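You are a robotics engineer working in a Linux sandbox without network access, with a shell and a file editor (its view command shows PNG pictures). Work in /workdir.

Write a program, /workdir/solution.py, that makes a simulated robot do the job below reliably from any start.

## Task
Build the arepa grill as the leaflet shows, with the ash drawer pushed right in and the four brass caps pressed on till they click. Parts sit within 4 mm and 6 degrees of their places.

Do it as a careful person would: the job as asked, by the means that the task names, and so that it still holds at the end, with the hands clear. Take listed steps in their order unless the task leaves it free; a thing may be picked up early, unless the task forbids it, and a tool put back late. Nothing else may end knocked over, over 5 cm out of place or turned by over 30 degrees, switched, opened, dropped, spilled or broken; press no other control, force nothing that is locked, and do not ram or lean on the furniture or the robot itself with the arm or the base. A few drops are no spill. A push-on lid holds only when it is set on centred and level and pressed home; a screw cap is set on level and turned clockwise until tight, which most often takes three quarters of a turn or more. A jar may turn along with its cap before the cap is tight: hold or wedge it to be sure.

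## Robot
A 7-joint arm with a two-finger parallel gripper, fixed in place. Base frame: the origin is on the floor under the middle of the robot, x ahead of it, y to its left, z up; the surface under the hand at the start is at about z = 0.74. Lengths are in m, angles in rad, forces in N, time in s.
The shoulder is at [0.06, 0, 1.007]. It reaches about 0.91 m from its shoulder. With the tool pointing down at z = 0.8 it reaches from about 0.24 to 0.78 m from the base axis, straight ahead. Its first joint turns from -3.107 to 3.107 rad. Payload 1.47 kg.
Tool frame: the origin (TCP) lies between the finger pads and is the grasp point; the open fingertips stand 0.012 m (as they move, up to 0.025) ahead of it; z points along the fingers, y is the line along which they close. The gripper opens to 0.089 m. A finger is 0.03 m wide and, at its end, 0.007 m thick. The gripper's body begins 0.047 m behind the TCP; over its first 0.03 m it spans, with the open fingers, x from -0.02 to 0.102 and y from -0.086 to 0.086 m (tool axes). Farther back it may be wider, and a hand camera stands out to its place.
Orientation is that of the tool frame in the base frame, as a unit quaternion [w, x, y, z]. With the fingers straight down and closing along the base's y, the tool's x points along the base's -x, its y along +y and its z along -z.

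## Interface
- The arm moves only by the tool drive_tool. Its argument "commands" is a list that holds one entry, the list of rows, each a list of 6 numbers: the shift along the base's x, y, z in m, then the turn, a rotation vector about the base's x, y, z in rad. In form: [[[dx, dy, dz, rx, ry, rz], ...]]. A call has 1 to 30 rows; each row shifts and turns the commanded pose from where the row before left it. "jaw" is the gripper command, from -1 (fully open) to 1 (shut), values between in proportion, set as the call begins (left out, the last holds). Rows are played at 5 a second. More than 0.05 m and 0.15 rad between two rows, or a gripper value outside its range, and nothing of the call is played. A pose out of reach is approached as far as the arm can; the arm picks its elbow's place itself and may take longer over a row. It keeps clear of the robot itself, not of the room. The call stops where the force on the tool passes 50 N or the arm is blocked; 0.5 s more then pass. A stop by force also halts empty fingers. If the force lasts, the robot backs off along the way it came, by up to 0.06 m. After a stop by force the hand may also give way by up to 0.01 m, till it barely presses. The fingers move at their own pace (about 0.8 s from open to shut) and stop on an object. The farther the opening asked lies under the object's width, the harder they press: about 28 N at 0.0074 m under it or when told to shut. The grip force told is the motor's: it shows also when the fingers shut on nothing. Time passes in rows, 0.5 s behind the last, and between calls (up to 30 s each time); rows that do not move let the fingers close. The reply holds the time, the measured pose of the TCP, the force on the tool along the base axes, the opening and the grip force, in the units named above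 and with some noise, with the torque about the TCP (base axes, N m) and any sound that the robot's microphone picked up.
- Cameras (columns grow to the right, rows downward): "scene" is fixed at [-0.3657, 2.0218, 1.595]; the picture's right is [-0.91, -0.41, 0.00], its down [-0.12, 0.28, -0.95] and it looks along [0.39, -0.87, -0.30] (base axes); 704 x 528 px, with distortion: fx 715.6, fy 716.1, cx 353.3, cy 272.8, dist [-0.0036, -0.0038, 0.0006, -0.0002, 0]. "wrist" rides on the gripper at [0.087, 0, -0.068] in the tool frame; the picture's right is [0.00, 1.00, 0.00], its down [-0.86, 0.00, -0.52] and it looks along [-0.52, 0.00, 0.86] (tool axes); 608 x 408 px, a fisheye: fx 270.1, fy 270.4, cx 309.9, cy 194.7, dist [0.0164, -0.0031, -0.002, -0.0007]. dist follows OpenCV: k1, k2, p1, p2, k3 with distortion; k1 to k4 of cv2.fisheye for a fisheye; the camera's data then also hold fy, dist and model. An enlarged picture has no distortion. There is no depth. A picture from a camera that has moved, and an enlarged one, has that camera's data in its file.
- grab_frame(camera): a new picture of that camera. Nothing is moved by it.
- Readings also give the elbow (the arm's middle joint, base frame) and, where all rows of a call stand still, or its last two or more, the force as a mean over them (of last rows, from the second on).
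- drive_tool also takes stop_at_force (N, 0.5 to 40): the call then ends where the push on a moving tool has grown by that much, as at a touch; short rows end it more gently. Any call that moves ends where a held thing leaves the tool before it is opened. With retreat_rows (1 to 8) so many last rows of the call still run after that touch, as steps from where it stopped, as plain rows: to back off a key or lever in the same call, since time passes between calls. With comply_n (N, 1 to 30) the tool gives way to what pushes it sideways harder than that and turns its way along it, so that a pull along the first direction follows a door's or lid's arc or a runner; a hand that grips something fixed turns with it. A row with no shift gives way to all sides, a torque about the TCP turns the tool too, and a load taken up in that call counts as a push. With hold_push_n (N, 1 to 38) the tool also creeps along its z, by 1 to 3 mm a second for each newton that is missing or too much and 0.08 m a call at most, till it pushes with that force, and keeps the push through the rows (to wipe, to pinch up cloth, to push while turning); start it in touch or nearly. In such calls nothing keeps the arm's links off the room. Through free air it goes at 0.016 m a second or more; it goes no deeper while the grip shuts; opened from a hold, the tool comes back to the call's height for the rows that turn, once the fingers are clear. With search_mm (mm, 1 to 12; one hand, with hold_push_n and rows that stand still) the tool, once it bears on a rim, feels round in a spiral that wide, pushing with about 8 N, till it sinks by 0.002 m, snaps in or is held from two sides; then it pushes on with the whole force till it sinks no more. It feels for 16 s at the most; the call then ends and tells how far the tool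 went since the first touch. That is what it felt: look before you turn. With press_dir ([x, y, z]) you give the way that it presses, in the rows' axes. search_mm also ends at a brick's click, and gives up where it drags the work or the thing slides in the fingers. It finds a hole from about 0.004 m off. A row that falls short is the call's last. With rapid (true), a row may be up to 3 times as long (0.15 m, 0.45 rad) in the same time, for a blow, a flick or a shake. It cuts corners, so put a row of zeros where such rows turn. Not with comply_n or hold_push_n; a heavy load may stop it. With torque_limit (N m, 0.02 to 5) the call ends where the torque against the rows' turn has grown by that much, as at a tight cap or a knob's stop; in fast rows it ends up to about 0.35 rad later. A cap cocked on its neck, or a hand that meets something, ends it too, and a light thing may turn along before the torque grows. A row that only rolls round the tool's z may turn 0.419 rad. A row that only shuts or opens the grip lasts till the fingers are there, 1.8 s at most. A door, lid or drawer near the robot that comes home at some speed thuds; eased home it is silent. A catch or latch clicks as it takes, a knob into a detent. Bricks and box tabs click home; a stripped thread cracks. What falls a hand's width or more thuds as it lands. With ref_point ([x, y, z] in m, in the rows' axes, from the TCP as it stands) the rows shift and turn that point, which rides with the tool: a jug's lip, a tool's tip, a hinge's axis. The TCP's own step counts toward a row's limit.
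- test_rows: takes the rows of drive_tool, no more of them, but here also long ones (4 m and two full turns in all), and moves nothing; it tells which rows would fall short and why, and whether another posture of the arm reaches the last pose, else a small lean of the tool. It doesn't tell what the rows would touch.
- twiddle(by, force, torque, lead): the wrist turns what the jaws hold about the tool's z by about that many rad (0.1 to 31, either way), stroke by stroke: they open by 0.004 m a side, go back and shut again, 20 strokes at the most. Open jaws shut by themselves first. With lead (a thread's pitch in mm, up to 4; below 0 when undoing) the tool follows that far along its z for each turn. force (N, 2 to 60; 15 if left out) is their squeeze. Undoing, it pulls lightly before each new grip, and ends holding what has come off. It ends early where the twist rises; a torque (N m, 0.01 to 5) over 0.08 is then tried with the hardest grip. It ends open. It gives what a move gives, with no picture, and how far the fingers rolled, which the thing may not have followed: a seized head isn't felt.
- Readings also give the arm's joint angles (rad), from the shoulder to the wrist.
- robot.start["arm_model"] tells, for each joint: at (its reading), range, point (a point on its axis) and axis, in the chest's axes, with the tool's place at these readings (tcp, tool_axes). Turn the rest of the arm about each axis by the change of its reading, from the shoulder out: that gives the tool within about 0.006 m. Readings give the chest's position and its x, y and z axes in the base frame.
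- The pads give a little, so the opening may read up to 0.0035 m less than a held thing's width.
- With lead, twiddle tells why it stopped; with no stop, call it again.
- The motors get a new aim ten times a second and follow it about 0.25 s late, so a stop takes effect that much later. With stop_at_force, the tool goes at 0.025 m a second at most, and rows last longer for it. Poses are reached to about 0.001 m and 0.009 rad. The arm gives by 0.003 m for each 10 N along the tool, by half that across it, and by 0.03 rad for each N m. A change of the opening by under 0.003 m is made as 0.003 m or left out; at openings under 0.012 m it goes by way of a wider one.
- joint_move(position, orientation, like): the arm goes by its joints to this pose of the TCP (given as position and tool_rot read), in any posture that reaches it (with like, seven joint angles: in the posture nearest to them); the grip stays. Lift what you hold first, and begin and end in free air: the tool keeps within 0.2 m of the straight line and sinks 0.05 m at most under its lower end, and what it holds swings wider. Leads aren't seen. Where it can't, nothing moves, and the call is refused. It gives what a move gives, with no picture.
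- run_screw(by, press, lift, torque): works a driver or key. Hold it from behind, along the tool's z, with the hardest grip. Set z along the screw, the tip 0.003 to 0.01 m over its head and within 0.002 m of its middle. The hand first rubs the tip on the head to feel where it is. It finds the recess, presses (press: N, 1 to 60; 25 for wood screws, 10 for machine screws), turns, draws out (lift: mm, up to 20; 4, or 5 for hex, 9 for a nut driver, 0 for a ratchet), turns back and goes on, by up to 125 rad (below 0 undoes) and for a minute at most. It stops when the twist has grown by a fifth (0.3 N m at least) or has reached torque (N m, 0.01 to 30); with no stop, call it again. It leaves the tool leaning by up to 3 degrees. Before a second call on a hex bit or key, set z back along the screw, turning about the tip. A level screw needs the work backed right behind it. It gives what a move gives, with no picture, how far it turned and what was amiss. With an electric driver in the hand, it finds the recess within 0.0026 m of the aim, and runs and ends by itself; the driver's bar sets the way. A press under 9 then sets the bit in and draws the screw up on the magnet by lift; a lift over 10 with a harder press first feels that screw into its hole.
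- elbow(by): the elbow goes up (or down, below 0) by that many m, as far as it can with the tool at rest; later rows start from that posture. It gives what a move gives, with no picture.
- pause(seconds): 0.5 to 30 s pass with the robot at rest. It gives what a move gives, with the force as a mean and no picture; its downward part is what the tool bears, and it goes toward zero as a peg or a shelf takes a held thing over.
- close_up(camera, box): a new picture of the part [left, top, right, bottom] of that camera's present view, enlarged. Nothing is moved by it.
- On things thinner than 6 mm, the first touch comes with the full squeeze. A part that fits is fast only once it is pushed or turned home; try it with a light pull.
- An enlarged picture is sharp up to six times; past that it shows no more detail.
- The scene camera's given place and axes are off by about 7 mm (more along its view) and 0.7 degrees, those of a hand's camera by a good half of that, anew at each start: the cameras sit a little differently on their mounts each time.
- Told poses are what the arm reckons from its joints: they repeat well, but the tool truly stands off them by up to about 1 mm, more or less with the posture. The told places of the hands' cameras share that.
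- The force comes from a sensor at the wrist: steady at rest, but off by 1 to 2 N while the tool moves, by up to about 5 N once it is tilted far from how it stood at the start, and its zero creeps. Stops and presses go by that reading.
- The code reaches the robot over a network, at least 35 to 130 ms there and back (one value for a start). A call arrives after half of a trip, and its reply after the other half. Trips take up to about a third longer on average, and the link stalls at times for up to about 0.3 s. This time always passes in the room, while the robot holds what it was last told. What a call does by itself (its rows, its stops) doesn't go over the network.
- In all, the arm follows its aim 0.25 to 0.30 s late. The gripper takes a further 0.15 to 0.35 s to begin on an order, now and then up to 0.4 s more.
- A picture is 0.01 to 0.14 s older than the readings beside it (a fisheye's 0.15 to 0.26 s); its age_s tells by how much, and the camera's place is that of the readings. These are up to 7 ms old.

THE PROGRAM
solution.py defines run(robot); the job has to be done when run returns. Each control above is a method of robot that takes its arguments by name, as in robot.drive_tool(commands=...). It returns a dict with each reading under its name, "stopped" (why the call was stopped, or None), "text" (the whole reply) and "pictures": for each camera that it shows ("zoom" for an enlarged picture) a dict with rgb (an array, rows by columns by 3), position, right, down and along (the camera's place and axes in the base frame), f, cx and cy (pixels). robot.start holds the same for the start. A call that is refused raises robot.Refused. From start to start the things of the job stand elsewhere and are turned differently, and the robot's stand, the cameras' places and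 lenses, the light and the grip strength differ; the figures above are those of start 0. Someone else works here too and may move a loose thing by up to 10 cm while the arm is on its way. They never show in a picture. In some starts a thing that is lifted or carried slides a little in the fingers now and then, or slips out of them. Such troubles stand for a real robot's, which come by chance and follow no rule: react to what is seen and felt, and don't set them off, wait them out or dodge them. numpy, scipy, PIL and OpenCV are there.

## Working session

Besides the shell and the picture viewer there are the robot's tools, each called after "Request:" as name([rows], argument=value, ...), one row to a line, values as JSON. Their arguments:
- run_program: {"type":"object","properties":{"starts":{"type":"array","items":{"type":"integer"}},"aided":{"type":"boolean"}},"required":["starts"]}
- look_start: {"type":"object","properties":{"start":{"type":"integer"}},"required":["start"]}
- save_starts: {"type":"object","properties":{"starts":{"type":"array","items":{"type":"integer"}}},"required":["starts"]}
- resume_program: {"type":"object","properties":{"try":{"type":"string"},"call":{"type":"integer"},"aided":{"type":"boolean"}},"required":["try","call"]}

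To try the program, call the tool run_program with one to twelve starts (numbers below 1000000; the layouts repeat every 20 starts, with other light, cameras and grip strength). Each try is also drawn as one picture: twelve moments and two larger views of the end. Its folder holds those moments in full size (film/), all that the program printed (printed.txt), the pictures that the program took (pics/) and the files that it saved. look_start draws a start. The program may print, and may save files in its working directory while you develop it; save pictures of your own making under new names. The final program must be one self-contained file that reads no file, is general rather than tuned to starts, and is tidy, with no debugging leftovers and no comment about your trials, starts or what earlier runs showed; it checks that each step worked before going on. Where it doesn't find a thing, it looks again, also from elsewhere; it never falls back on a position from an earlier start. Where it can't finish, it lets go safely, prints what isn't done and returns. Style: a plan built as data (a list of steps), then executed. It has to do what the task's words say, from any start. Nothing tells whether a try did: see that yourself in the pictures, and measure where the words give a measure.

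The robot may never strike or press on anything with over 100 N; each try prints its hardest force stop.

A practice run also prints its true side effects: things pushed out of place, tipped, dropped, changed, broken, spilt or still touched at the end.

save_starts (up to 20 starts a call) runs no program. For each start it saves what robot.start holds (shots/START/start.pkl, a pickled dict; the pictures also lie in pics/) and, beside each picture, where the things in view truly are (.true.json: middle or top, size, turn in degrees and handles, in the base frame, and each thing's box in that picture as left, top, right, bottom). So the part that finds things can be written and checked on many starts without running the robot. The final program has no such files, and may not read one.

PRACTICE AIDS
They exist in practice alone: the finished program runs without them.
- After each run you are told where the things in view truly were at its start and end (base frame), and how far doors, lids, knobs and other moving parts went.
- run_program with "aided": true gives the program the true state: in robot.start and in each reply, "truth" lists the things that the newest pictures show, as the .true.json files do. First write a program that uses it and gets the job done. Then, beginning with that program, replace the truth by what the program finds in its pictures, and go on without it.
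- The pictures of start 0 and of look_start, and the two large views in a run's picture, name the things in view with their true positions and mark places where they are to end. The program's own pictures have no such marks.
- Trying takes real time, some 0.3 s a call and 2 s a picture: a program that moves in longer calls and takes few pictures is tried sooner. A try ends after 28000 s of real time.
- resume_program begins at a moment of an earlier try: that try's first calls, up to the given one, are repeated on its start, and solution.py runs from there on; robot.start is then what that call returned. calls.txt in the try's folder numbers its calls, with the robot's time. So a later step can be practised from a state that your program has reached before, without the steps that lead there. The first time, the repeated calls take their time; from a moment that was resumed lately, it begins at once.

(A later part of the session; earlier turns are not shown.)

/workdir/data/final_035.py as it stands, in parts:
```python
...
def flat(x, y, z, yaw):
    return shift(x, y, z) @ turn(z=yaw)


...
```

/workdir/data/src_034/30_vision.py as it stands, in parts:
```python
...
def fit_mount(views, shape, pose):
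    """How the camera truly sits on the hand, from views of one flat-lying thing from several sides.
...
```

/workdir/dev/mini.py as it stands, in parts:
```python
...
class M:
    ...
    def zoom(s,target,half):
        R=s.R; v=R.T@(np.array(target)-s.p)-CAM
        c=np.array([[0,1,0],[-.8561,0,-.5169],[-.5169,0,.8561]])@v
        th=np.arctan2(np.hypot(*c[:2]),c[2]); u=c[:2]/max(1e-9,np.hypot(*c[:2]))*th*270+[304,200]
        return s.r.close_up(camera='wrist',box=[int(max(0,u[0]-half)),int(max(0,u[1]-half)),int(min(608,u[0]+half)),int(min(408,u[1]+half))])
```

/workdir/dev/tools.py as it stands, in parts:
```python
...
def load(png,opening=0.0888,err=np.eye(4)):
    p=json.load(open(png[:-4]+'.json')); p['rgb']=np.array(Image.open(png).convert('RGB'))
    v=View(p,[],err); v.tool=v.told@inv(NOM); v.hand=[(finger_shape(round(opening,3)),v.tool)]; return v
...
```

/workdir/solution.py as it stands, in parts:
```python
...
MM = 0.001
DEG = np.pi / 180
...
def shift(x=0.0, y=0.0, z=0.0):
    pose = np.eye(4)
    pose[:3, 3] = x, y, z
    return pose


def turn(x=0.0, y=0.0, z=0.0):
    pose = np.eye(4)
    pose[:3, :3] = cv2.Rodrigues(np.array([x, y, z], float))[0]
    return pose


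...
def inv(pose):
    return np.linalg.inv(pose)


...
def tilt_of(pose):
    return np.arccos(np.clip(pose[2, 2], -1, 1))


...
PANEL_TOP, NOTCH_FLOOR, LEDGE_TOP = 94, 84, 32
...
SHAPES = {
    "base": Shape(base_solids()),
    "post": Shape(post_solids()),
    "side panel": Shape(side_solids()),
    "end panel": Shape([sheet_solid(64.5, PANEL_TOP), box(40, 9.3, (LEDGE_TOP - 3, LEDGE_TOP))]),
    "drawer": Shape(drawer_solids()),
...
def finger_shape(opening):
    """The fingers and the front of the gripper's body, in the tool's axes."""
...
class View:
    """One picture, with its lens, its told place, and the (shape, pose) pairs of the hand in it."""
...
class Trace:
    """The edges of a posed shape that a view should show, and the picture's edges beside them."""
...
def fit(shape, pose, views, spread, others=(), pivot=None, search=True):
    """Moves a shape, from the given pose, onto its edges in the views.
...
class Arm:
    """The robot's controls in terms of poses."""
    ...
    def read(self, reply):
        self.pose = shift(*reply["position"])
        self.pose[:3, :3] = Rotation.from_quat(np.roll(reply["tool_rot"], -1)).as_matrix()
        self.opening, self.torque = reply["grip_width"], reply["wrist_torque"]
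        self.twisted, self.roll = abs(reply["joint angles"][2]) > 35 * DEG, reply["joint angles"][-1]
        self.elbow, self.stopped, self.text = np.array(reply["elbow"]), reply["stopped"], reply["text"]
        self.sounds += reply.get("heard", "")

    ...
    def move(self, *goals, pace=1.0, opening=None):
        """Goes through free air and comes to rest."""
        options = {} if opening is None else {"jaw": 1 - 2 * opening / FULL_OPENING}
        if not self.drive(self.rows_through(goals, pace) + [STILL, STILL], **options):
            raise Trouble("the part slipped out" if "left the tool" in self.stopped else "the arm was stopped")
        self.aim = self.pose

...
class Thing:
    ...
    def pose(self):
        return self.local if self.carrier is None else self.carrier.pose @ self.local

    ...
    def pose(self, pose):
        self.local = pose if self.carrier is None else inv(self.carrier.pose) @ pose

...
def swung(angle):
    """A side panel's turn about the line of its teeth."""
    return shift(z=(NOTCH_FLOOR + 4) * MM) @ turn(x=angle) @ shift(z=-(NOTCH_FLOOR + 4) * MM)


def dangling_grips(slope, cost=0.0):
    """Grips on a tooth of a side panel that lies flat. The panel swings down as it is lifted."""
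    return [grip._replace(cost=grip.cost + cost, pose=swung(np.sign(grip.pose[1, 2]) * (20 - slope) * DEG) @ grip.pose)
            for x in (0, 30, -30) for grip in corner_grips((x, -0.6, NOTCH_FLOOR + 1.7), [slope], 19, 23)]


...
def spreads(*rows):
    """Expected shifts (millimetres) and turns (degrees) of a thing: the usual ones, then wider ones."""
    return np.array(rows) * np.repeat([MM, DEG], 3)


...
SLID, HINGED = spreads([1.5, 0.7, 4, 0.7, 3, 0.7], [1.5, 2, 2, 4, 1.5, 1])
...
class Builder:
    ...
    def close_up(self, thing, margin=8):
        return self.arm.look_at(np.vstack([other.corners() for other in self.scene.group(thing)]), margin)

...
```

View /workdir/pics/m.png

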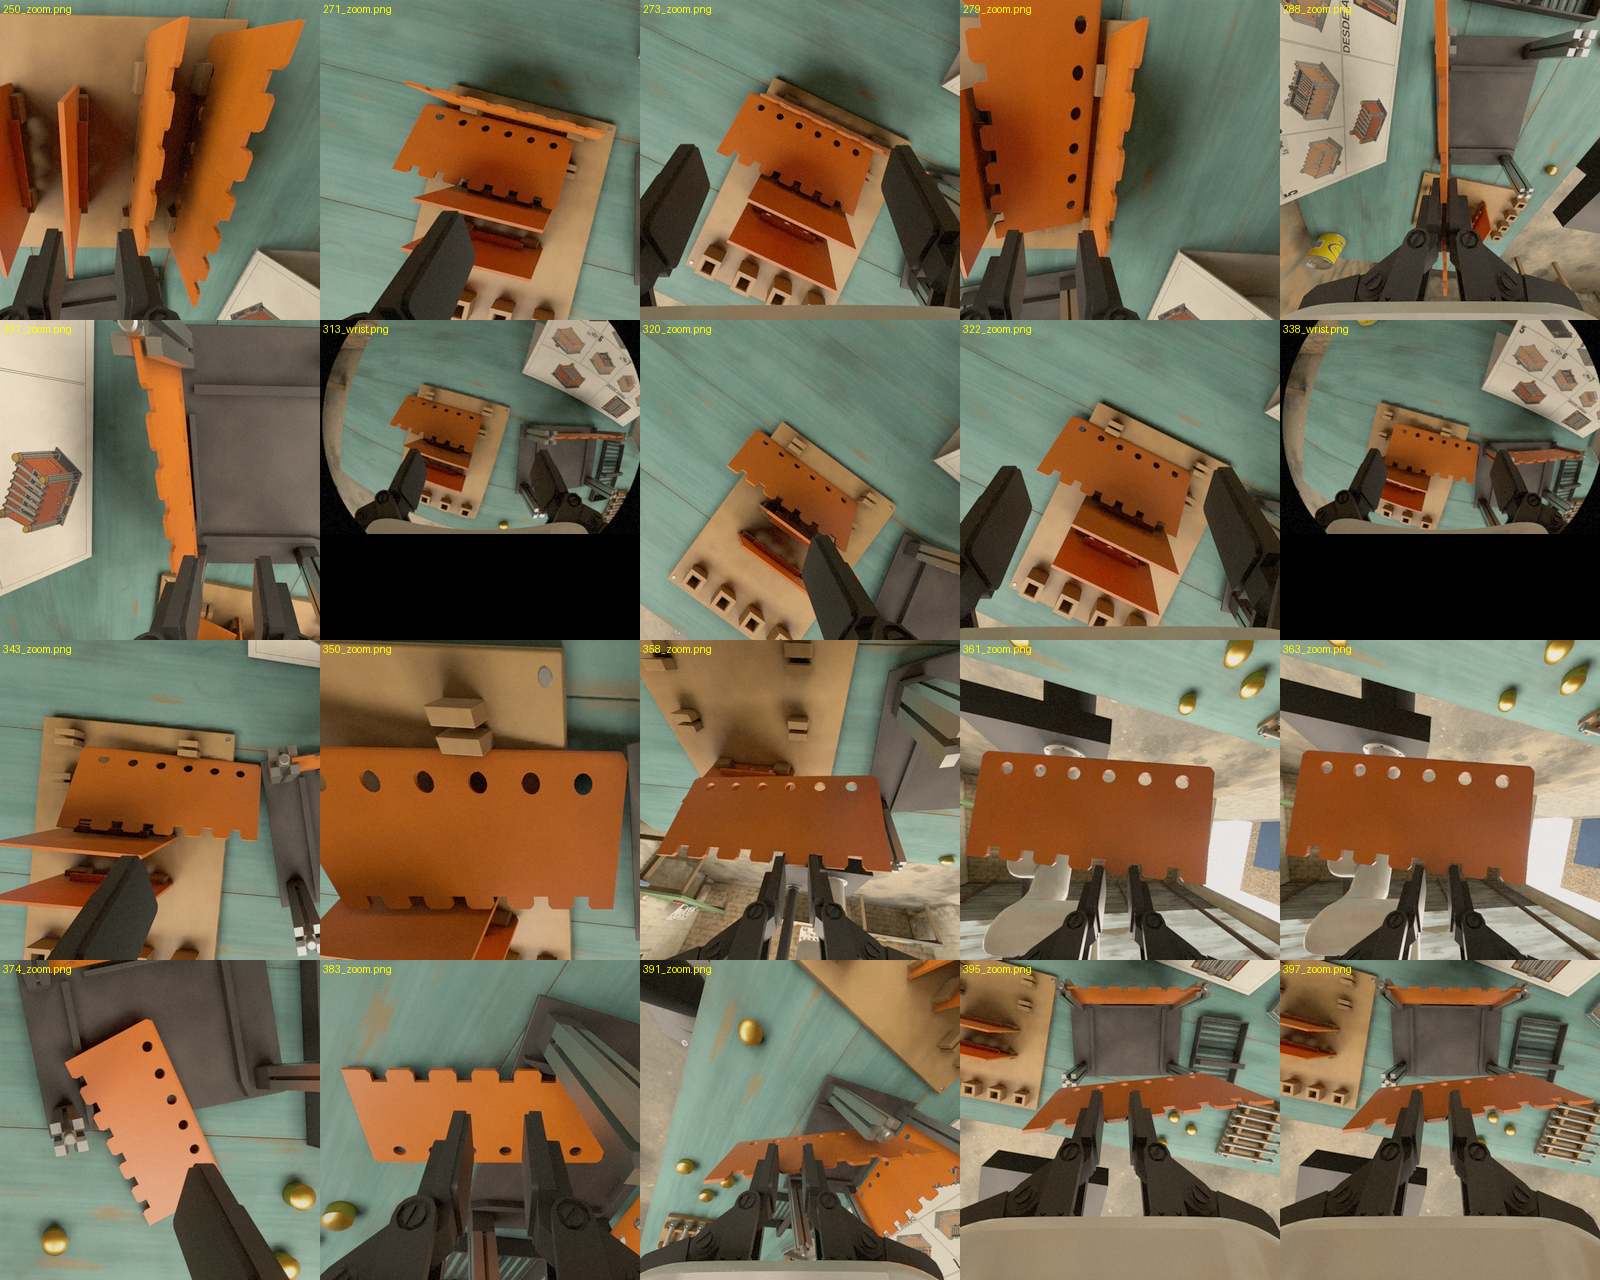

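```bash
cd /workdir && sed -n 1,221p src/30_vision.py | awk '/^class View/,/^def fit_mount/' | head -175; grep -n "def finger_shape" -A12 src/20_models.py
```

```text
class View:
    """One picture, with its lens, its told place, and the (shape, pose) pairs of the hand in it."""

    def __init__(self, picture, hand_shapes, mount_error):
        self.rgb = np.asarray(picture["rgb"])
        self.focal = np.array([picture["f"], picture.get("fy", picture["f"])])
        self.centre = np.array([picture["cx"], picture["cy"]])
        self.fisheye = np.array(picture["dist"]) if picture.get("model") == "fisheye" else None
        self.told = shift(*picture["position"])
        axes = np.column_stack([picture["right"], picture["down"], picture["along"]])
        self.told[:3, :3] = Rotation.from_matrix(axes).as_matrix()
        self.pose = self.told @ mount_error
        self.hand = hand_shapes
        smooth = cv2.GaussianBlur(self.rgb.astype(np.float32), (0, 0), 0.7)
        self.slopes = [cv2.Sobel(smooth, -1, *order, scale=1 / 8) for order in ((1, 0), (0, 1))]

    def lens(self, points):
        """The pixels of points that are given in the camera's axes."""
        if self.fisheye is None:
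            return points[..., :2] / np.maximum(points[..., 2:], 1e-4) * self.focal + self.centre
        across = np.maximum(np.hypot(points[..., 0], points[..., 1]), 1e-12)
        angle = np.arctan2(across, points[..., 2])
        bent = angle * np.polyval(np.r_[self.fisheye[::-1], 1], np.minimum(angle, 1.4) ** 2)
        return points[..., :2] * (bent / across)[..., None] * self.focal + self.centre

    def project(self, points):
        return self.lens(apply(inv(self.pose), points))

    def shows(self, pixels, margin=4):
        size = np.array(self.rgb.shape[1::-1])
        inside = ((pixels > margin) & (pixels < size - 1 - margin)).all(axis=-1)
        if self.fisheye is not None:
            inside &= np.linalg.norm(pixels - self.centre, axis=-1) < 0.47 * size[0]
        return inside

    def first_hits(self, rays, things):
        """Depth and normal where rays from the camera meet the hand or the (shape, pose) things."""
        depth, normal = np.full(len(rays), np.inf), np.zeros((len(rays), 3))
        for shape, pose in [*things, *self.hand]:
            far, facing = shape.cast(apply(inv(pose), self.pose[:3, 3]), rays @ pose[:3, :3])
            nearer = far < depth
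            depth[nearer], normal[nearer] = far[nearer], facing[nearer] @ pose[:3, :3].T
        return depth, normal


def sample(image, pixels):
    """The image's values at an array of pixel places."""
    grid = pixels.reshape(len(pixels), -1, 2).astype(np.float32)
    values = cv2.remap(image, grid, None, cv2.INTER_LINEAR, borderMode=cv2.BORDER_REPLICATE)
    return values.reshape(pixels.shape[:-1] + image.shape[2:])


class Trace:
    """The edges of a posed shape that a view should show, and the picture's edges beside them."""

    PITCH = 9

    def __init__(self, view, shape, pose, others, fillers=False):
        self.view = view
        eye = view.pose[:3, 3]
        pixel = np.linalg.norm(apply(pose, shape.middle) - eye) / view.focal[0]
        edge, fraction = shape.edge_samples(apply(inv(pose), eye), self.PITCH * pixel, fillers)
        ends = shape.corners[shape.edges[edge]]
        along = unit(ends[:, 1] - ends[:, 0]) @ pose[:3, :3].T
        local = ends[:, 0] + (ends[:, 1] - ends[:, 0]) * fraction[:, None]
        points = apply(pose, local)
        pixels = view.project(points)
        aside = np.cross(along, unit(points - eye))
        kept = np.flatnonzero(view.shows(pixels) & (np.linalg.norm(aside, axis=1) > 0.25))
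        sight = points[kept] - eye
        distance = np.linalg.norm(sight, axis=1)
        (left, left_face), (right, right_face) = (
            view.first_hits(unit(sight + side * unit(aside[kept])), [(shape, pose), *others])
            for side in (-0.02 * MM, 0.02 * MM))
        unhidden = np.minimum(left, right) > distance - 0.5 * MM
        stands_out = np.maximum(left, right) > distance + 0.7 * MM
        kept = kept[unhidden & (stands_out | ((left_face * right_face).sum(axis=1) < 0.9))]
        self.local, self.along, self.pixels = local[kept], along[kept], pixels[kept]
        self.tangent = unit(view.project(points[kept] + 0.1 * MM * along[kept]) - self.pixels)
        self.normal = self.tangent[:, ::-1] * [1, -1]

    def offsets(self, camera_from_shape):
        """How far each sample moves across its edge, in pixels, with the shape posed otherwise."""
        return ((self.view.lens(apply(camera_from_shape, self.local)) - self.pixels) * self.normal).sum(axis=1)

    def scan(self, reach):
        """For each sample and each offset up to reach: how surely, and just where, an edge runs."""
        across = np.arange(-reach, reach + 1)
        grid = (self.pixels[:, None, None] + across[:, None, None] * self.normal[:, None, None]
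                + np.linspace(-4.5, 4.5, 7)[:, None] * self.tangent[:, None, None])
        slope_x, slope_y = (sample(slope, grid) for slope in self.view.slopes)
        cos, sin = self.normal.T.astype(np.float32)[:, :, None, None, None]
        power = ((cos * slope_x + sin * slope_y).mean(axis=2) ** 2).sum(axis=2)
        clutter = ((cos * slope_y - sin * slope_x) ** 2).mean(axis=2).sum(axis=2)
        clutter = ndimage.uniform_filter1d(clutter, 3, axis=1)
        size = np.sqrt(power)
        before, after = np.roll(size, 1, axis=1), np.roll(size, -1, axis=1)
        peak = (size > before) & (size >= after)
        peak[:, [0, -1]] = False
        sure = peak * power / (power + 2 * clutter + 0.3)
        sure *= size / (ndimage.maximum_filter1d(size, 7, axis=1) + 1e-6)
        place = across + peak * 0.5 * (after - before) / np.maximum(2 * size - before - after, 1e-6)
        return sure ** 2, place


# support: the share of a shape's edges that the pictures bear out.
Fit = namedtuple("Fit", "pose support samples")
SEEN, PLAINLY_SEEN = 0.45, 0.72


def best_apart(places, merit, gap, count, pool):
    """The numbers of the best tries, without those whose place is within a gap of a better one's."""
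    order = np.argsort(-merit)[:pool]
    places, left, chosen = places[order], np.ones(len(order), bool), []
    while left.any() and len(chosen) < count:
        chosen.append(left.argmax())
        left &= np.linalg.norm(places - places[chosen[-1]], axis=1) > gap
    return order[chosen]


def align(traces, placings, spread, search=True):
    """Finds the numbers that lay the traces on the pictures' edges.

    placings(numbers) gives each trace's shape in its camera's axes, and spread tells how far each
    number is expected to be off zero. Returns the numbers and, for each sample, how well an edge
    bears it out.
    """
    free = np.flatnonzero(spread)
    basis = np.diag(spread)[free]

    def offsets(scaled):
        return np.concatenate([t.offsets(p) for t, p in zip(traces, placings(scaled @ basis))])

    rates = np.column_stack([offsets(0.01 * row) / 0.01 for row in np.eye(len(free))])
    swing = np.percentile(np.linalg.norm(rates, axis=1), 90)
    reach = int(np.clip(2.2 * swing + 4, 6, 70)) if search else 5
    sure, place = (np.vstack(part) for part in zip(*(t.scan(reach) for t in traces)))
    rows = np.arange(len(sure))
    best = np.zeros(len(free))
    if search:
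        rng = np.random.default_rng(0)
        few = rows[::len(rows) // 500 + 1]
        seeds, width, in_pixels = best[None], 1.0, np.linalg.qr(rates, mode="r").T / np.sqrt(len(rates))
        while True:
            blur = max(1.0, width * swing / (9 if len(free) <= 3 else 5))
            bell = -np.arange(-3 * int(blur), 3 * int(blur) + 1) ** 2 / (2 * blur ** 2)
            field = np.exp(ndimage.grey_dilation(np.log(sure[few] + 1e-6), structure=bell[None]))
            field[:, [0, -1]] = 0
            tries = np.vstack([seeds, rng.choice(seeds, 2000) + width * rng.standard_normal((2000, len(free)))])
            columns = np.clip(np.rint(tries @ rates[few].T).astype(int) + reach, 0, 2 * reach)
            merit = field[np.arange(len(few)), columns].mean(axis=1) * np.exp(-0.01 * (tries ** 2).sum(axis=1))
            seeds = tries[best_apart(tries @ in_pixels, merit, blur, 20, 600)]
            if width * swing < 1.5:
                break
            width *= 0.45
        best = seeds[0]
    for blur in (1.5, 1.2, 1.0, 0.8, 0.7, 0.7):
        miss = place - offsets(best)[:, None]
        pull = sure * np.exp(-miss ** 2 / (2 * blur ** 2))
        nearest = pull.argmax(axis=1)
        weight = pull[rows, nearest]
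        stiffness = (rates.T * weight) @ rates + np.eye(len(free))
        best = best + np.linalg.solve(stiffness, rates.T @ (weight * miss[rows, nearest]) - best)
    borne = (sure * (np.abs(place - offsets(best)[:, None]) < 1.5)).max(axis=1)
    return best @ basis, np.minimum(borne / 0.4, 1)


def fit(shape, pose, views, spread, others=(), pivot=None, search=True):
    """Moves a shape, from the given pose, onto its edges in the views.

    spread gives the expected shifts and turns along the axes of pivot, a frame within the shape.
    """
    pivot = np.eye(4) if pivot is None else pivot
    borne = np.zeros(0)
    for scale in (1.0, 0.25, 0.0) if search else (0.0,):
119:def finger_shape(opening):
120-    """The fingers and the front of the gripper's body, in the tool's axes."""
121-    inner, tip = opening / MM / 2 - 0.3, fingertip(opening) / MM + 0.5
122-    pad = box(15.5, (inner, inner + 7.6), (tip - 42, tip))
123-    back = box(9.5, (inner + 6, inner + 14), (tip - 50, tip - 13))
124-    links = np.vstack([box(16, (inner + 4, inner + 19), (tip - 54, tip - 42)),
125-                       box(17, (10, 54 + 0.7 * inner), (-55, -44))])
126-    return Shape(mirrored([pad, back, links], "y") + [box(21, 55, (-77, -47))])
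127-
128-
129-@lru_cache(maxsize=None)
130-def hand_points(opening):
131-    """Points on the surface of the hand, and how much room each one needs, in the tool's axes."""
```

```bash
cd /workdir && cat > dev/h9.py <<'E'

import pickle as _p9
def run(robot):
    if 'wrist' not in robot.start.get('pictures',{}): robot.start=dict(robot.start,pictures=robot.grab_frame(camera='wrist')['pictures'])
    arm=Arm(robot); out=[]
    def snap(tag):
        r=robot.close_up(camera='wrist',box=[120,5,500,385])
        out.append((tag,arm.pose,arm.opening,dict(r['pictures']['zoom']),r.get('truth')))
        print(tag,arm.pose.round(3)[:3].tolist(),arm.opening); _p9.dump(out,open('h9.pkl','wb'))
    snap('first')
    start=shift(z=0.06)@arm.aim
    for a in (0,20,-20,0):
        try:
            arm.move(start@turn(y=a*DEG),pace=0.6); snap(f'turn {a}')
        except Trouble as t: print(t)
E
cat src/*.py dev/h9.py > solution.py && python -m py_compile solution.py
```

```text
(no output)
```

Request:
resume_program(try="036_start314", call=344, aided=true)

```text
start 314: the program ran to its end; ended at 741 s after 10 calls; force stops 1, the hardest at 57 N; side effects: ag side is still touched; picture: runs/037_start314/film.png
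truly, at the start (base frame, m): grill base middle [0.53, -0.059, 0.757], turned -89.0 degrees; grooved corner post middle [0.385, 0.29, 0.813], turned -90.0 degrees; grooved corner post middle [0.385, 0.236, 0.813], turned -90.0 degrees; grooved corner post middle [0.385, 0.182, 0.813], turned -90.0 degrees; grooved corner post middle [0.385, 0.128, 0.813], turned -90.0 degrees; notched side panel middle [0.639, 0.215, 0.797], turned -90.0 degrees; ledged end panel middle [0.534, 0.215, 0.797], turned -90.0 degrees; notched side panel middle [0.589, 0.215, 0.797], turned -90.0 degrees; ledged end panel middle [0.481, 0.215, 0.797], turned -90.0 degrees; ash drawer middle [0.757, -0.491, 0.749], turned -21.0 degrees; charcoal grate middle [0.571, -0.301, 0.762], turned 7.0 degrees; grill bar middle [0.349, -0.468, 0.765], turned 0.0 degrees; grill bar middle [0.377, -0.468, 0.765], turned 0.0 degrees; grill bar middle [0.403, -0.468, 0.765], turned 0.0 degrees; grill bar middle [0.431, -0.468, 0.765], turned 0.0 degrees; grill bar middle [0.459, -0.468, 0.765], turned 0.0 degrees
truly, at the end (base frame, m): grill base middle [0.578, -0.081, 0.757], turned -76.0 degrees; grooved corner post middle [0.536, -0.199, 0.815], turned -76.0 degrees; grooved corner post middle [0.485, 0.004, 0.815], turned -76.0 degrees; grooved corner post middle [0.671, -0.166, 0.815], turned -76.0 degrees; grooved corner post middle [0.621, 0.038, 0.815], turned -76.0 degrees; notched side panel middle [0.646, -0.065, 0.821], turned 104.0 degrees; ledged end panel middle [0.533, 0.215, 0.797], turned -90.0 degrees; notched side panel middle [0.457, -0.042, 0.891], turned -145.0 degrees; ledged end panel middle [0.481, 0.215, 0.797], turned -90.0 degrees; ash drawer middle [0.757, -0.491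, 0.749], turned -21.0 degrees; charcoal grate middle [0.571, -0.301, 0.762], turned 7.0 degrees; grill bar middle [0.349, -0.468, 0.765], turned 0.0 degrees; grill bar middle [0.377, -0.468, 0.765], turned 0.0 degrees; grill bar middle [0.403, -0.468, 0.765], turned 0.0 degrees; grill bar middle [0.431, -0.468, 0.765], turned 0.0 degrees; grill bar middle [0.459, -0.468, 0.765], turned 0.0 degrees
first [[-0.511, 0.854, 0.097, 0.424], [0.859, 0.504, 0.089, -0.053], [0.028, 0.129, -0.991, 0.895]] 0.0192
turn 0 [[-0.511, 0.854, 0.094, 0.424], [0.859, 0.504, 0.089, -0.053], [0.028, 0.126, -0.992, 0.955]] 0.0192
turn 20 [[-0.519, 0.851, -0.079, 0.425], [0.777, 0.508, 0.373, -0.054], [0.357, 0.132, -0.925, 0.956]] 0.0192
turn -20 [[-0.446, 0.856, 0.263, 0.424], [0.84, 0.501, -0.207, -0.053], [-0.308, 0.129, -0.943, 0.955]] 0.0192
turn 0 [[-0.511, 0.853, 0.103, 0.424], [0.859, 0.504, 0.088, -0.053], [0.023, 0.134, -0.991, 0.956]] 0.0192
```

```bash
cd /workdir && cp data/final_035.py solution.py && cat src/*.py | cmp - solution.py && echo restored; ls runs/037_start314; cat > dev/t9.py <<'E'
import pickle,sys
exec(open('/workdir/solution.py').read())
np.set_printoptions(precision=1,suppress=True,linewidth=170)
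out=pickle.load(open(sys.argv[1],'rb')); shape=SHAPES['side panel']
def six(P): return np.r_[P[:3,3]/MM,Rotation.from_matrix(P[:3,:3]).as_rotvec()/DEG]
from PIL import Image
ims=[]
for tag,tool,op,pic,truth in out:
    v=View(pic,[(finger_shape(round(op,3)),tool)],np.eye(4)); res=[]
    for k,g in enumerate(dangling_grips(90)):
        P0=tool@inv(g.entry)
        for a in range(-120,121,10):
            s=P0@swung(a*DEG)
            if s[2,2]<0.3: continue
            f=fit(shape,s,[v],HINGED,pivot=shift(z=NOTCH_FLOOR*MM)); res.append((f.support,f.samples,k,a,f.pose,s))
    res.sort(key=lambda r:-r[0])
    print(tag)
    for r in res[:4]:
        f=fit(shape,r[4],[v],spreads([3,3,3,3,5,3])[0],pivot=shift(z=NOTCH_FLOOR*MM))
        piv=shift(z=NOTCH_FLOOR*MM)
        print('  sup %.2f n %d grip %d a %d'%r[:4],six(inv(r[5]@piv)@r[4]@piv),'-> %.2f %d'%(f.support,f.samples),six(inv(r[5]@piv)@f.pose@piv),'tilt %.0f'%(tilt_of(f.pose)/DEG))
    im=v.rgb.copy()
    for p in Trace(v,shape,res[0][4],[]).pixels: cv2.circle(im,tuple(int(c) for c in p),2,(0,255,0),-1)
    ims.append(cv2.resize(im,(500,500)))
    if len(ims)==3: break
Image.fromarray(np.hstack(ims)).save('/workdir/pics/m.png')
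E
OMP_NUM_THREADS=1 timeout 550 python dev/t9.py runs/037_start314/h9.pkl
```

```text
restored
calls.txt
film
film.png
h9.pkl
pics
printed.txt
solution.py
first
  sup 0.33 n 258 grip 0 a -50 [-1.3  2.6  2.9  1.7  1.3 -0.5] -> 0.32 258 [-1.5  2.9  3.   1.7  1.3 -0.3] tilt 44
  sup 0.33 n 183 grip 5 a -60 [ 1.2 -4.2 -4.5 -3.1 -1.4  1.1] -> 0.75 188 [  4.5  -5.1   3.6 -11.2  -4.4   5.4] tilt 17
  sup 0.32 n 189 grip 7 a 60 [-2.   4.9 -2.3  3.5  2.5  0.8] -> 0.58 185 [-3.2  4.4  0.7 11.7  3.8  5.7] tilt 17
  sup 0.32 n 256 grip 2 a 50 [ 1.6 -1.6  2.8 -1.7 -1.3 -1. ] -> 0.31 255 [ 1.7 -1.5  2.8 -1.7 -1.3 -1. ] tilt 44
turn 0
  sup 0.33 n 107 grip 5 a -50 [ 0.  -6.  -0.6  3.7 -0.9  0.9] -> 0.31 167 [ 2.9 -2.6  2.7  2.6 -4.6  4.7] tilt 41
  sup 0.32 n 107 grip 7 a 50 [ 0.   6.  -0.7 -3.7  0.8  0.9] -> 0.34 116 [-1.3  2.1 -2.1 -3.8  0.6  5. ] tilt 43
  sup 0.31 n 195 grip 5 a -110 [ 1.5  1.3 -5.3  7.8 -1.   0.1] -> 0.30 194 [ 1.7  1.4 -5.1  7.7 -1.1  0.2] tilt 15
  sup 0.28 n 194 grip 5 a -100 [ 1.7 -0.8 -5.4 -2.8 -0.1  0.3] -> 0.30 194 [ 1.7 -0.2 -5.2 -2.3 -1.1  0.3] tilt 15
turn 20
  sup 0.46 n 190 grip 3 a 70 [-0.8 -1.6 -1.8  0.8  5.1  4.5] -> 0.47 190 [-0.2 -2.5 -3.5  1.1  4.8  4.7] tilt 3
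  sup 0.38 n 187 grip 5 a -70 [ 0.4 -5.2  2.   0.4 -4.6  2.4] -> 0.78 186 [ 4.7 -3.8  2.3  0.3 -5.8  4.3] tilt 2
  sup 0.36 n 105 grip 7 a 50 [ 0.   5.5  0.  -4.6  0.5  0.8] -> 0.36 171 [-2.3 -0.2 -0.9 -3.5  3.5  6.1] tilt 23
  sup 0.34 n 188 grip 11 a 70 [-0.2 -2.1 -1.1 -0.9  4.   5. ] -> 0.42 186 [-2.2 -4.   1.2  0.7  3.8  5.1] tilt 4
```

View /workdir/pics/m.png

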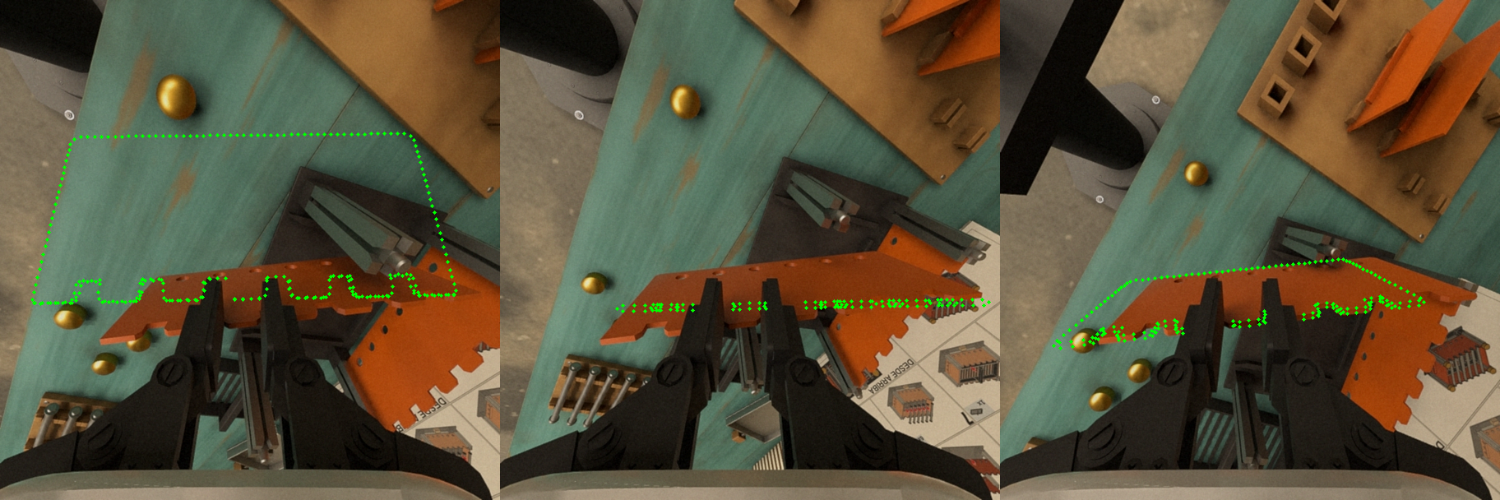

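```bash
cd /workdir && sed -n '/^def fit(/,$p' src/30_vision.py | head -48; ls runs/036_start314/pics | grep png | head -14 | tr '\n' ' '; cat > dev/t10.py <<'E'
import pickle,sys,json,time,glob
exec(open('/workdir/data/final_035.py').read())
from PIL import Image
np.set_printoptions(precision=1,suppress=True,linewidth=170)
def six(P): return np.r_[P[:3,3]/MM,Rotation.from_matrix(P[:3,:3]).as_rotvec()/DEG]
R='/workdir/runs/036_start314/pics/'
def pic(n): return dict(json.load(open(R+n+'.json')),rgb=np.array(Image.open(R+n+'.png').convert('RGB')))
out=pickle.load(open('/workdir/runs/037_start314/h9.pkl','rb')); shape=SHAPES['side panel']
mount=inv(out[0][1])@View(out[0][3],[],np.eye(4)).told
def view(p,op,err):
    tool=View(p,[],np.eye(4)).told@inv(mount); return View(p,[(finger_shape(op),tool)],err),tool
zs=sorted(glob.glob(R+'*zoom.png'))[:4]
err,P,s=fit_mount([view(pic(z.split('/')[-1][:-4]),0.089,np.eye(4))[0] for z in zs],SHAPES['base'],flat(0.53,-0.059,0.74,-89*DEG))
print('mount',six(err),s)
V=[(n,*view(pic(n+'_zoom'),0.019,err)) for n in '358 361 363 391 395 397'.split()]+[(o[0],*view(o[3],0.019,err)) for o in out[1:]]
pickle.dump([(n,v.__dict__|{'hand':None},t) for n,v,t in V],open('/workdir/data/dangle.pkl','wb'))
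E
OMP_NUM_THREADS=1 python dev/t10.py
```

```text
def fit(shape, pose, views, spread, others=(), pivot=None, search=True):
    """Moves a shape, from the given pose, onto its edges in the views.

    spread gives the expected shifts and turns along the axes of pivot, a frame within the shape.
    """
    pivot = np.eye(4) if pivot is None else pivot
    borne = np.zeros(0)
    for scale in (1.0, 0.25, 0.0) if search else (0.0,):
        traces = [t for t in (Trace(view, shape, pose, others) for view in views) if len(t.local)]
        if sum(len(t.local) for t in traces) < 8:
            return Fit(pose, 0.0, 0)

        def moved(numbers):
            return pose @ pivot @ twist(numbers) @ inv(pivot)

        numbers, borne = align(traces, lambda n: [inv(t.view.pose) @ moved(n) for t in traces],
                               np.asarray(spread) * (scale or 0.25), search=scale > 0)
        pose = moved(numbers)
    return Fit(pose, borne.mean(), len(borne))


def fit_mount(views, shape, pose):
    """How the camera truly sits on the hand, from views of one flat-lying thing from several sides.

    Returns the mount's error, the thing's pose, and how well the poorest view bears them out.
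    """
    spread = np.r_[4 * MM, 4 * MM, 5 * MM, np.full(3, 0.4 * DEG), 8 * MM, 8 * MM, 1.5 * DEG]
    loose = np.r_[12 * MM, 12 * MM, 5 * MM, 0.4 * DEG, 0.4 * DEG, 2 * DEG]
    marks = [view.project(apply(fit(shape, pose, [view], loose).pose, shape.corners)) for view in views]
    error = np.eye(4)

    def corrected(numbers):
        return error @ twist(numbers), pose @ flat(*numbers[6:8], 0, numbers[8])

    def placings(numbers):
        mount, place = corrected(numbers)
        return [inv(view.told @ mount) @ place for view in views]

    def misses(scaled):
        pixels = [view.lens(apply(placing, shape.corners)) for view, placing in zip(views, placings(scaled * spread))]
        return np.r_[0.3 * scaled, np.ravel(pixels) - np.ravel(marks)]

    error, pose = corrected(optimize.least_squares(misses, np.zeros(9), loss="soft_l1").x * spread)
    for _ in range(2):
        for view in views:
            view.pose = view.told @ error
        traces = [Trace(view, shape, pose, ()) for view in views]
        numbers, borne = align(traces, placings, 0.2 * spread)
000_scene.png 000_wrist.png 005_wrist.png 008_wrist.png 010_wrist.png 013_wrist.png 018_wrist.png 021_zoom.png 023_zoom.png 026_zoom.png 029_zoom.png 038_zoom.png 041_zoom.png 043_zoom.png mount [ 2.5  0.9  4.8 -0.   0.6 -0.6] 0.7823448
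```

```bash
cd /workdir && cat > dev/t11.py <<'E'
import pickle,sys,time
exec(open('/workdir/data/final_035.py').read())
from PIL import Image
np.set_printoptions(precision=1,suppress=True,linewidth=170)
def six(P): return np.r_[P[:3,3]/MM,Rotation.from_matrix(P[:3,:3]).as_rotvec()/DEG]
shape=SHAPES['side panel']; ims=[]
def load():
    for n,d,tool in pickle.load(open('/workdir/data/dangle.pkl','rb')):
        v=View.__new__(View); v.__dict__.update(d); v.hand=[(finger_shape(0.019),tool)]; yield n,v,tool
if __name__=='__main__':
  for n,v,tool in load():
    res=[]; t0=time.time()
    for k,g in enumerate(dangling_grips(90)):
        if k not in ((4,5,8,9) if n in('358','361','363') else (5,)): continue
        P0=tool@inv(g.entry); piv=shift(g.entry[0,3],0,NOTCH_FLOOR*MM)
        for a in range(-180,180,10):
            s=P0@swung(a*DEG)
            if s[2,2]<0.5: continue
            f=fit(shape,s,[v],spreads([1,2,2,4,4,4])[0],pivot=piv); res.append((f.support,f.samples,k,a,f.pose,s,piv))
    res.sort(key=lambda r:-r[0])
    for r in res[:2]: print(n,'sup %.2f n %d grip %d a %d'%r[:4],six(inv(r[5]@r[6])@r[4]@r[6]),'tilt %.0f tool %.0f'%(tilt_of(r[4])/DEG,180-tilt_of(tool)/DEG),'%.0fs'%(time.time()-t0))
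    im=v.rgb.copy()
    for p in Trace(v,shape,res[0][4],[]).pixels: cv2.circle(im,tuple(int(c) for c in p),2,(0,255,0),-1)
    ims.append(cv2.resize(im,(320,320)))
  Image.fromarray(np.vstack([np.hstack(ims[:5]),np.hstack(ims[5:])])).save('/workdir/pics/m.png')
E
OMP_NUM_THREADS=1 timeout 550 python dev/t11.py
```

```text
358 sup 0.76 n 233 grip 4 a -60 [ 0.7 -0.1 -0.1  5.3 -5.8  6.6] tilt 13 tool 24 4s
358 sup 0.76 n 233 grip 4 a -50 [ 0.7 -0.8 -0.  -4.7 -5.2  7.1] tilt 13 tool 24 4s
361 sup 0.88 n 196 grip 4 a -40 [ 0.7  0.1 -0.5  5.1 -6.1  3.3] tilt 11 tool 66 4s
361 sup 0.88 n 196 grip 4 a -30 [ 0.7 -0.7 -0.5 -4.8 -5.8  3.8] tilt 11 tool 66 4s
363 sup 0.89 n 196 grip 4 a -30 [ 0.6 -0.7 -0.5 -4.7 -5.8  3.8] tilt 11 tool 66 4s
363 sup 0.89 n 196 grip 4 a -40 [ 0.6  0.1 -0.5  5.3 -6.1  3.3] tilt 11 tool 66 4s
391 sup 0.73 n 186 grip 5 a -60 [ -0.   -1.    1.  -11.1  -3.9   6. ] tilt 18 tool 8 1s
391 sup 0.73 n 187 grip 5 a -80 [-0.2 -0.   0.9  8.9 -5.   5.2] tilt 18 tool 8 1s
395 sup 0.85 n 196 grip 5 a -60 [ -0.   -1.1   1.  -11.8  -4.3   5.9] tilt 3 tool 20 1s
395 sup 0.84 n 197 grip 5 a -80 [ 0.2  0.1  0.6  8.1 -5.1  5.1] tilt 3 tool 20 1s
397 sup 0.86 n 196 grip 5 a -70 [ 0.3 -0.5  0.8 -1.7 -4.6  5.6] tilt 3 tool 20 1s
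397 sup 0.85 n 196 grip 5 a -60 [ -0.1  -1.1   1.  -11.7  -4.4   5.8] tilt 3 tool 20 1s
turn 0 sup 0.79 n 193 grip 5 a -60 [  0.1  -1.1   1.1 -12.5  -3.9   6.1] tilt 16 tool 8 1s
turn 0 sup 0.77 n 194 grip 5 a -70 [ 0.3 -0.6  1.  -2.5 -4.3  5.8] tilt 16 tool 8 1s
turn 20 sup 0.81 n 185 grip 5 a -60 [ 0.4 -0.8  0.6 -9.7 -4.9  5.4] tilt 2 tool 22 1s
turn 20 sup 0.81 n 188 grip 5 a -70 [ 0.6 -0.2  0.7  0.3 -5.2  5.1] tilt 2 tool 22 1s
turn -20 sup 0.76 n 198 grip 5 a -80 [ 0.5 -1.6  0.4 -9.9 -5.9  5.6] tilt 18 tool 20 1s
turn -20 sup 0.75 n 198 grip 5 a -90 [ 0.5 -1.   0.2  0.1 -6.3  5.1] tilt 18 tool 20 1s
turn 0 sup 0.77 n 198 grip 5 a -90 [ 0.5 -1.   0.2  0.1 -6.5  4.9] tilt 2 tool 8 1s
turn 0 sup 0.77 n 198 grip 5 a -80 [ 0.5 -1.6  0.3 -9.9 -6.1  5.4] tilt 2 tool 8 1s
```

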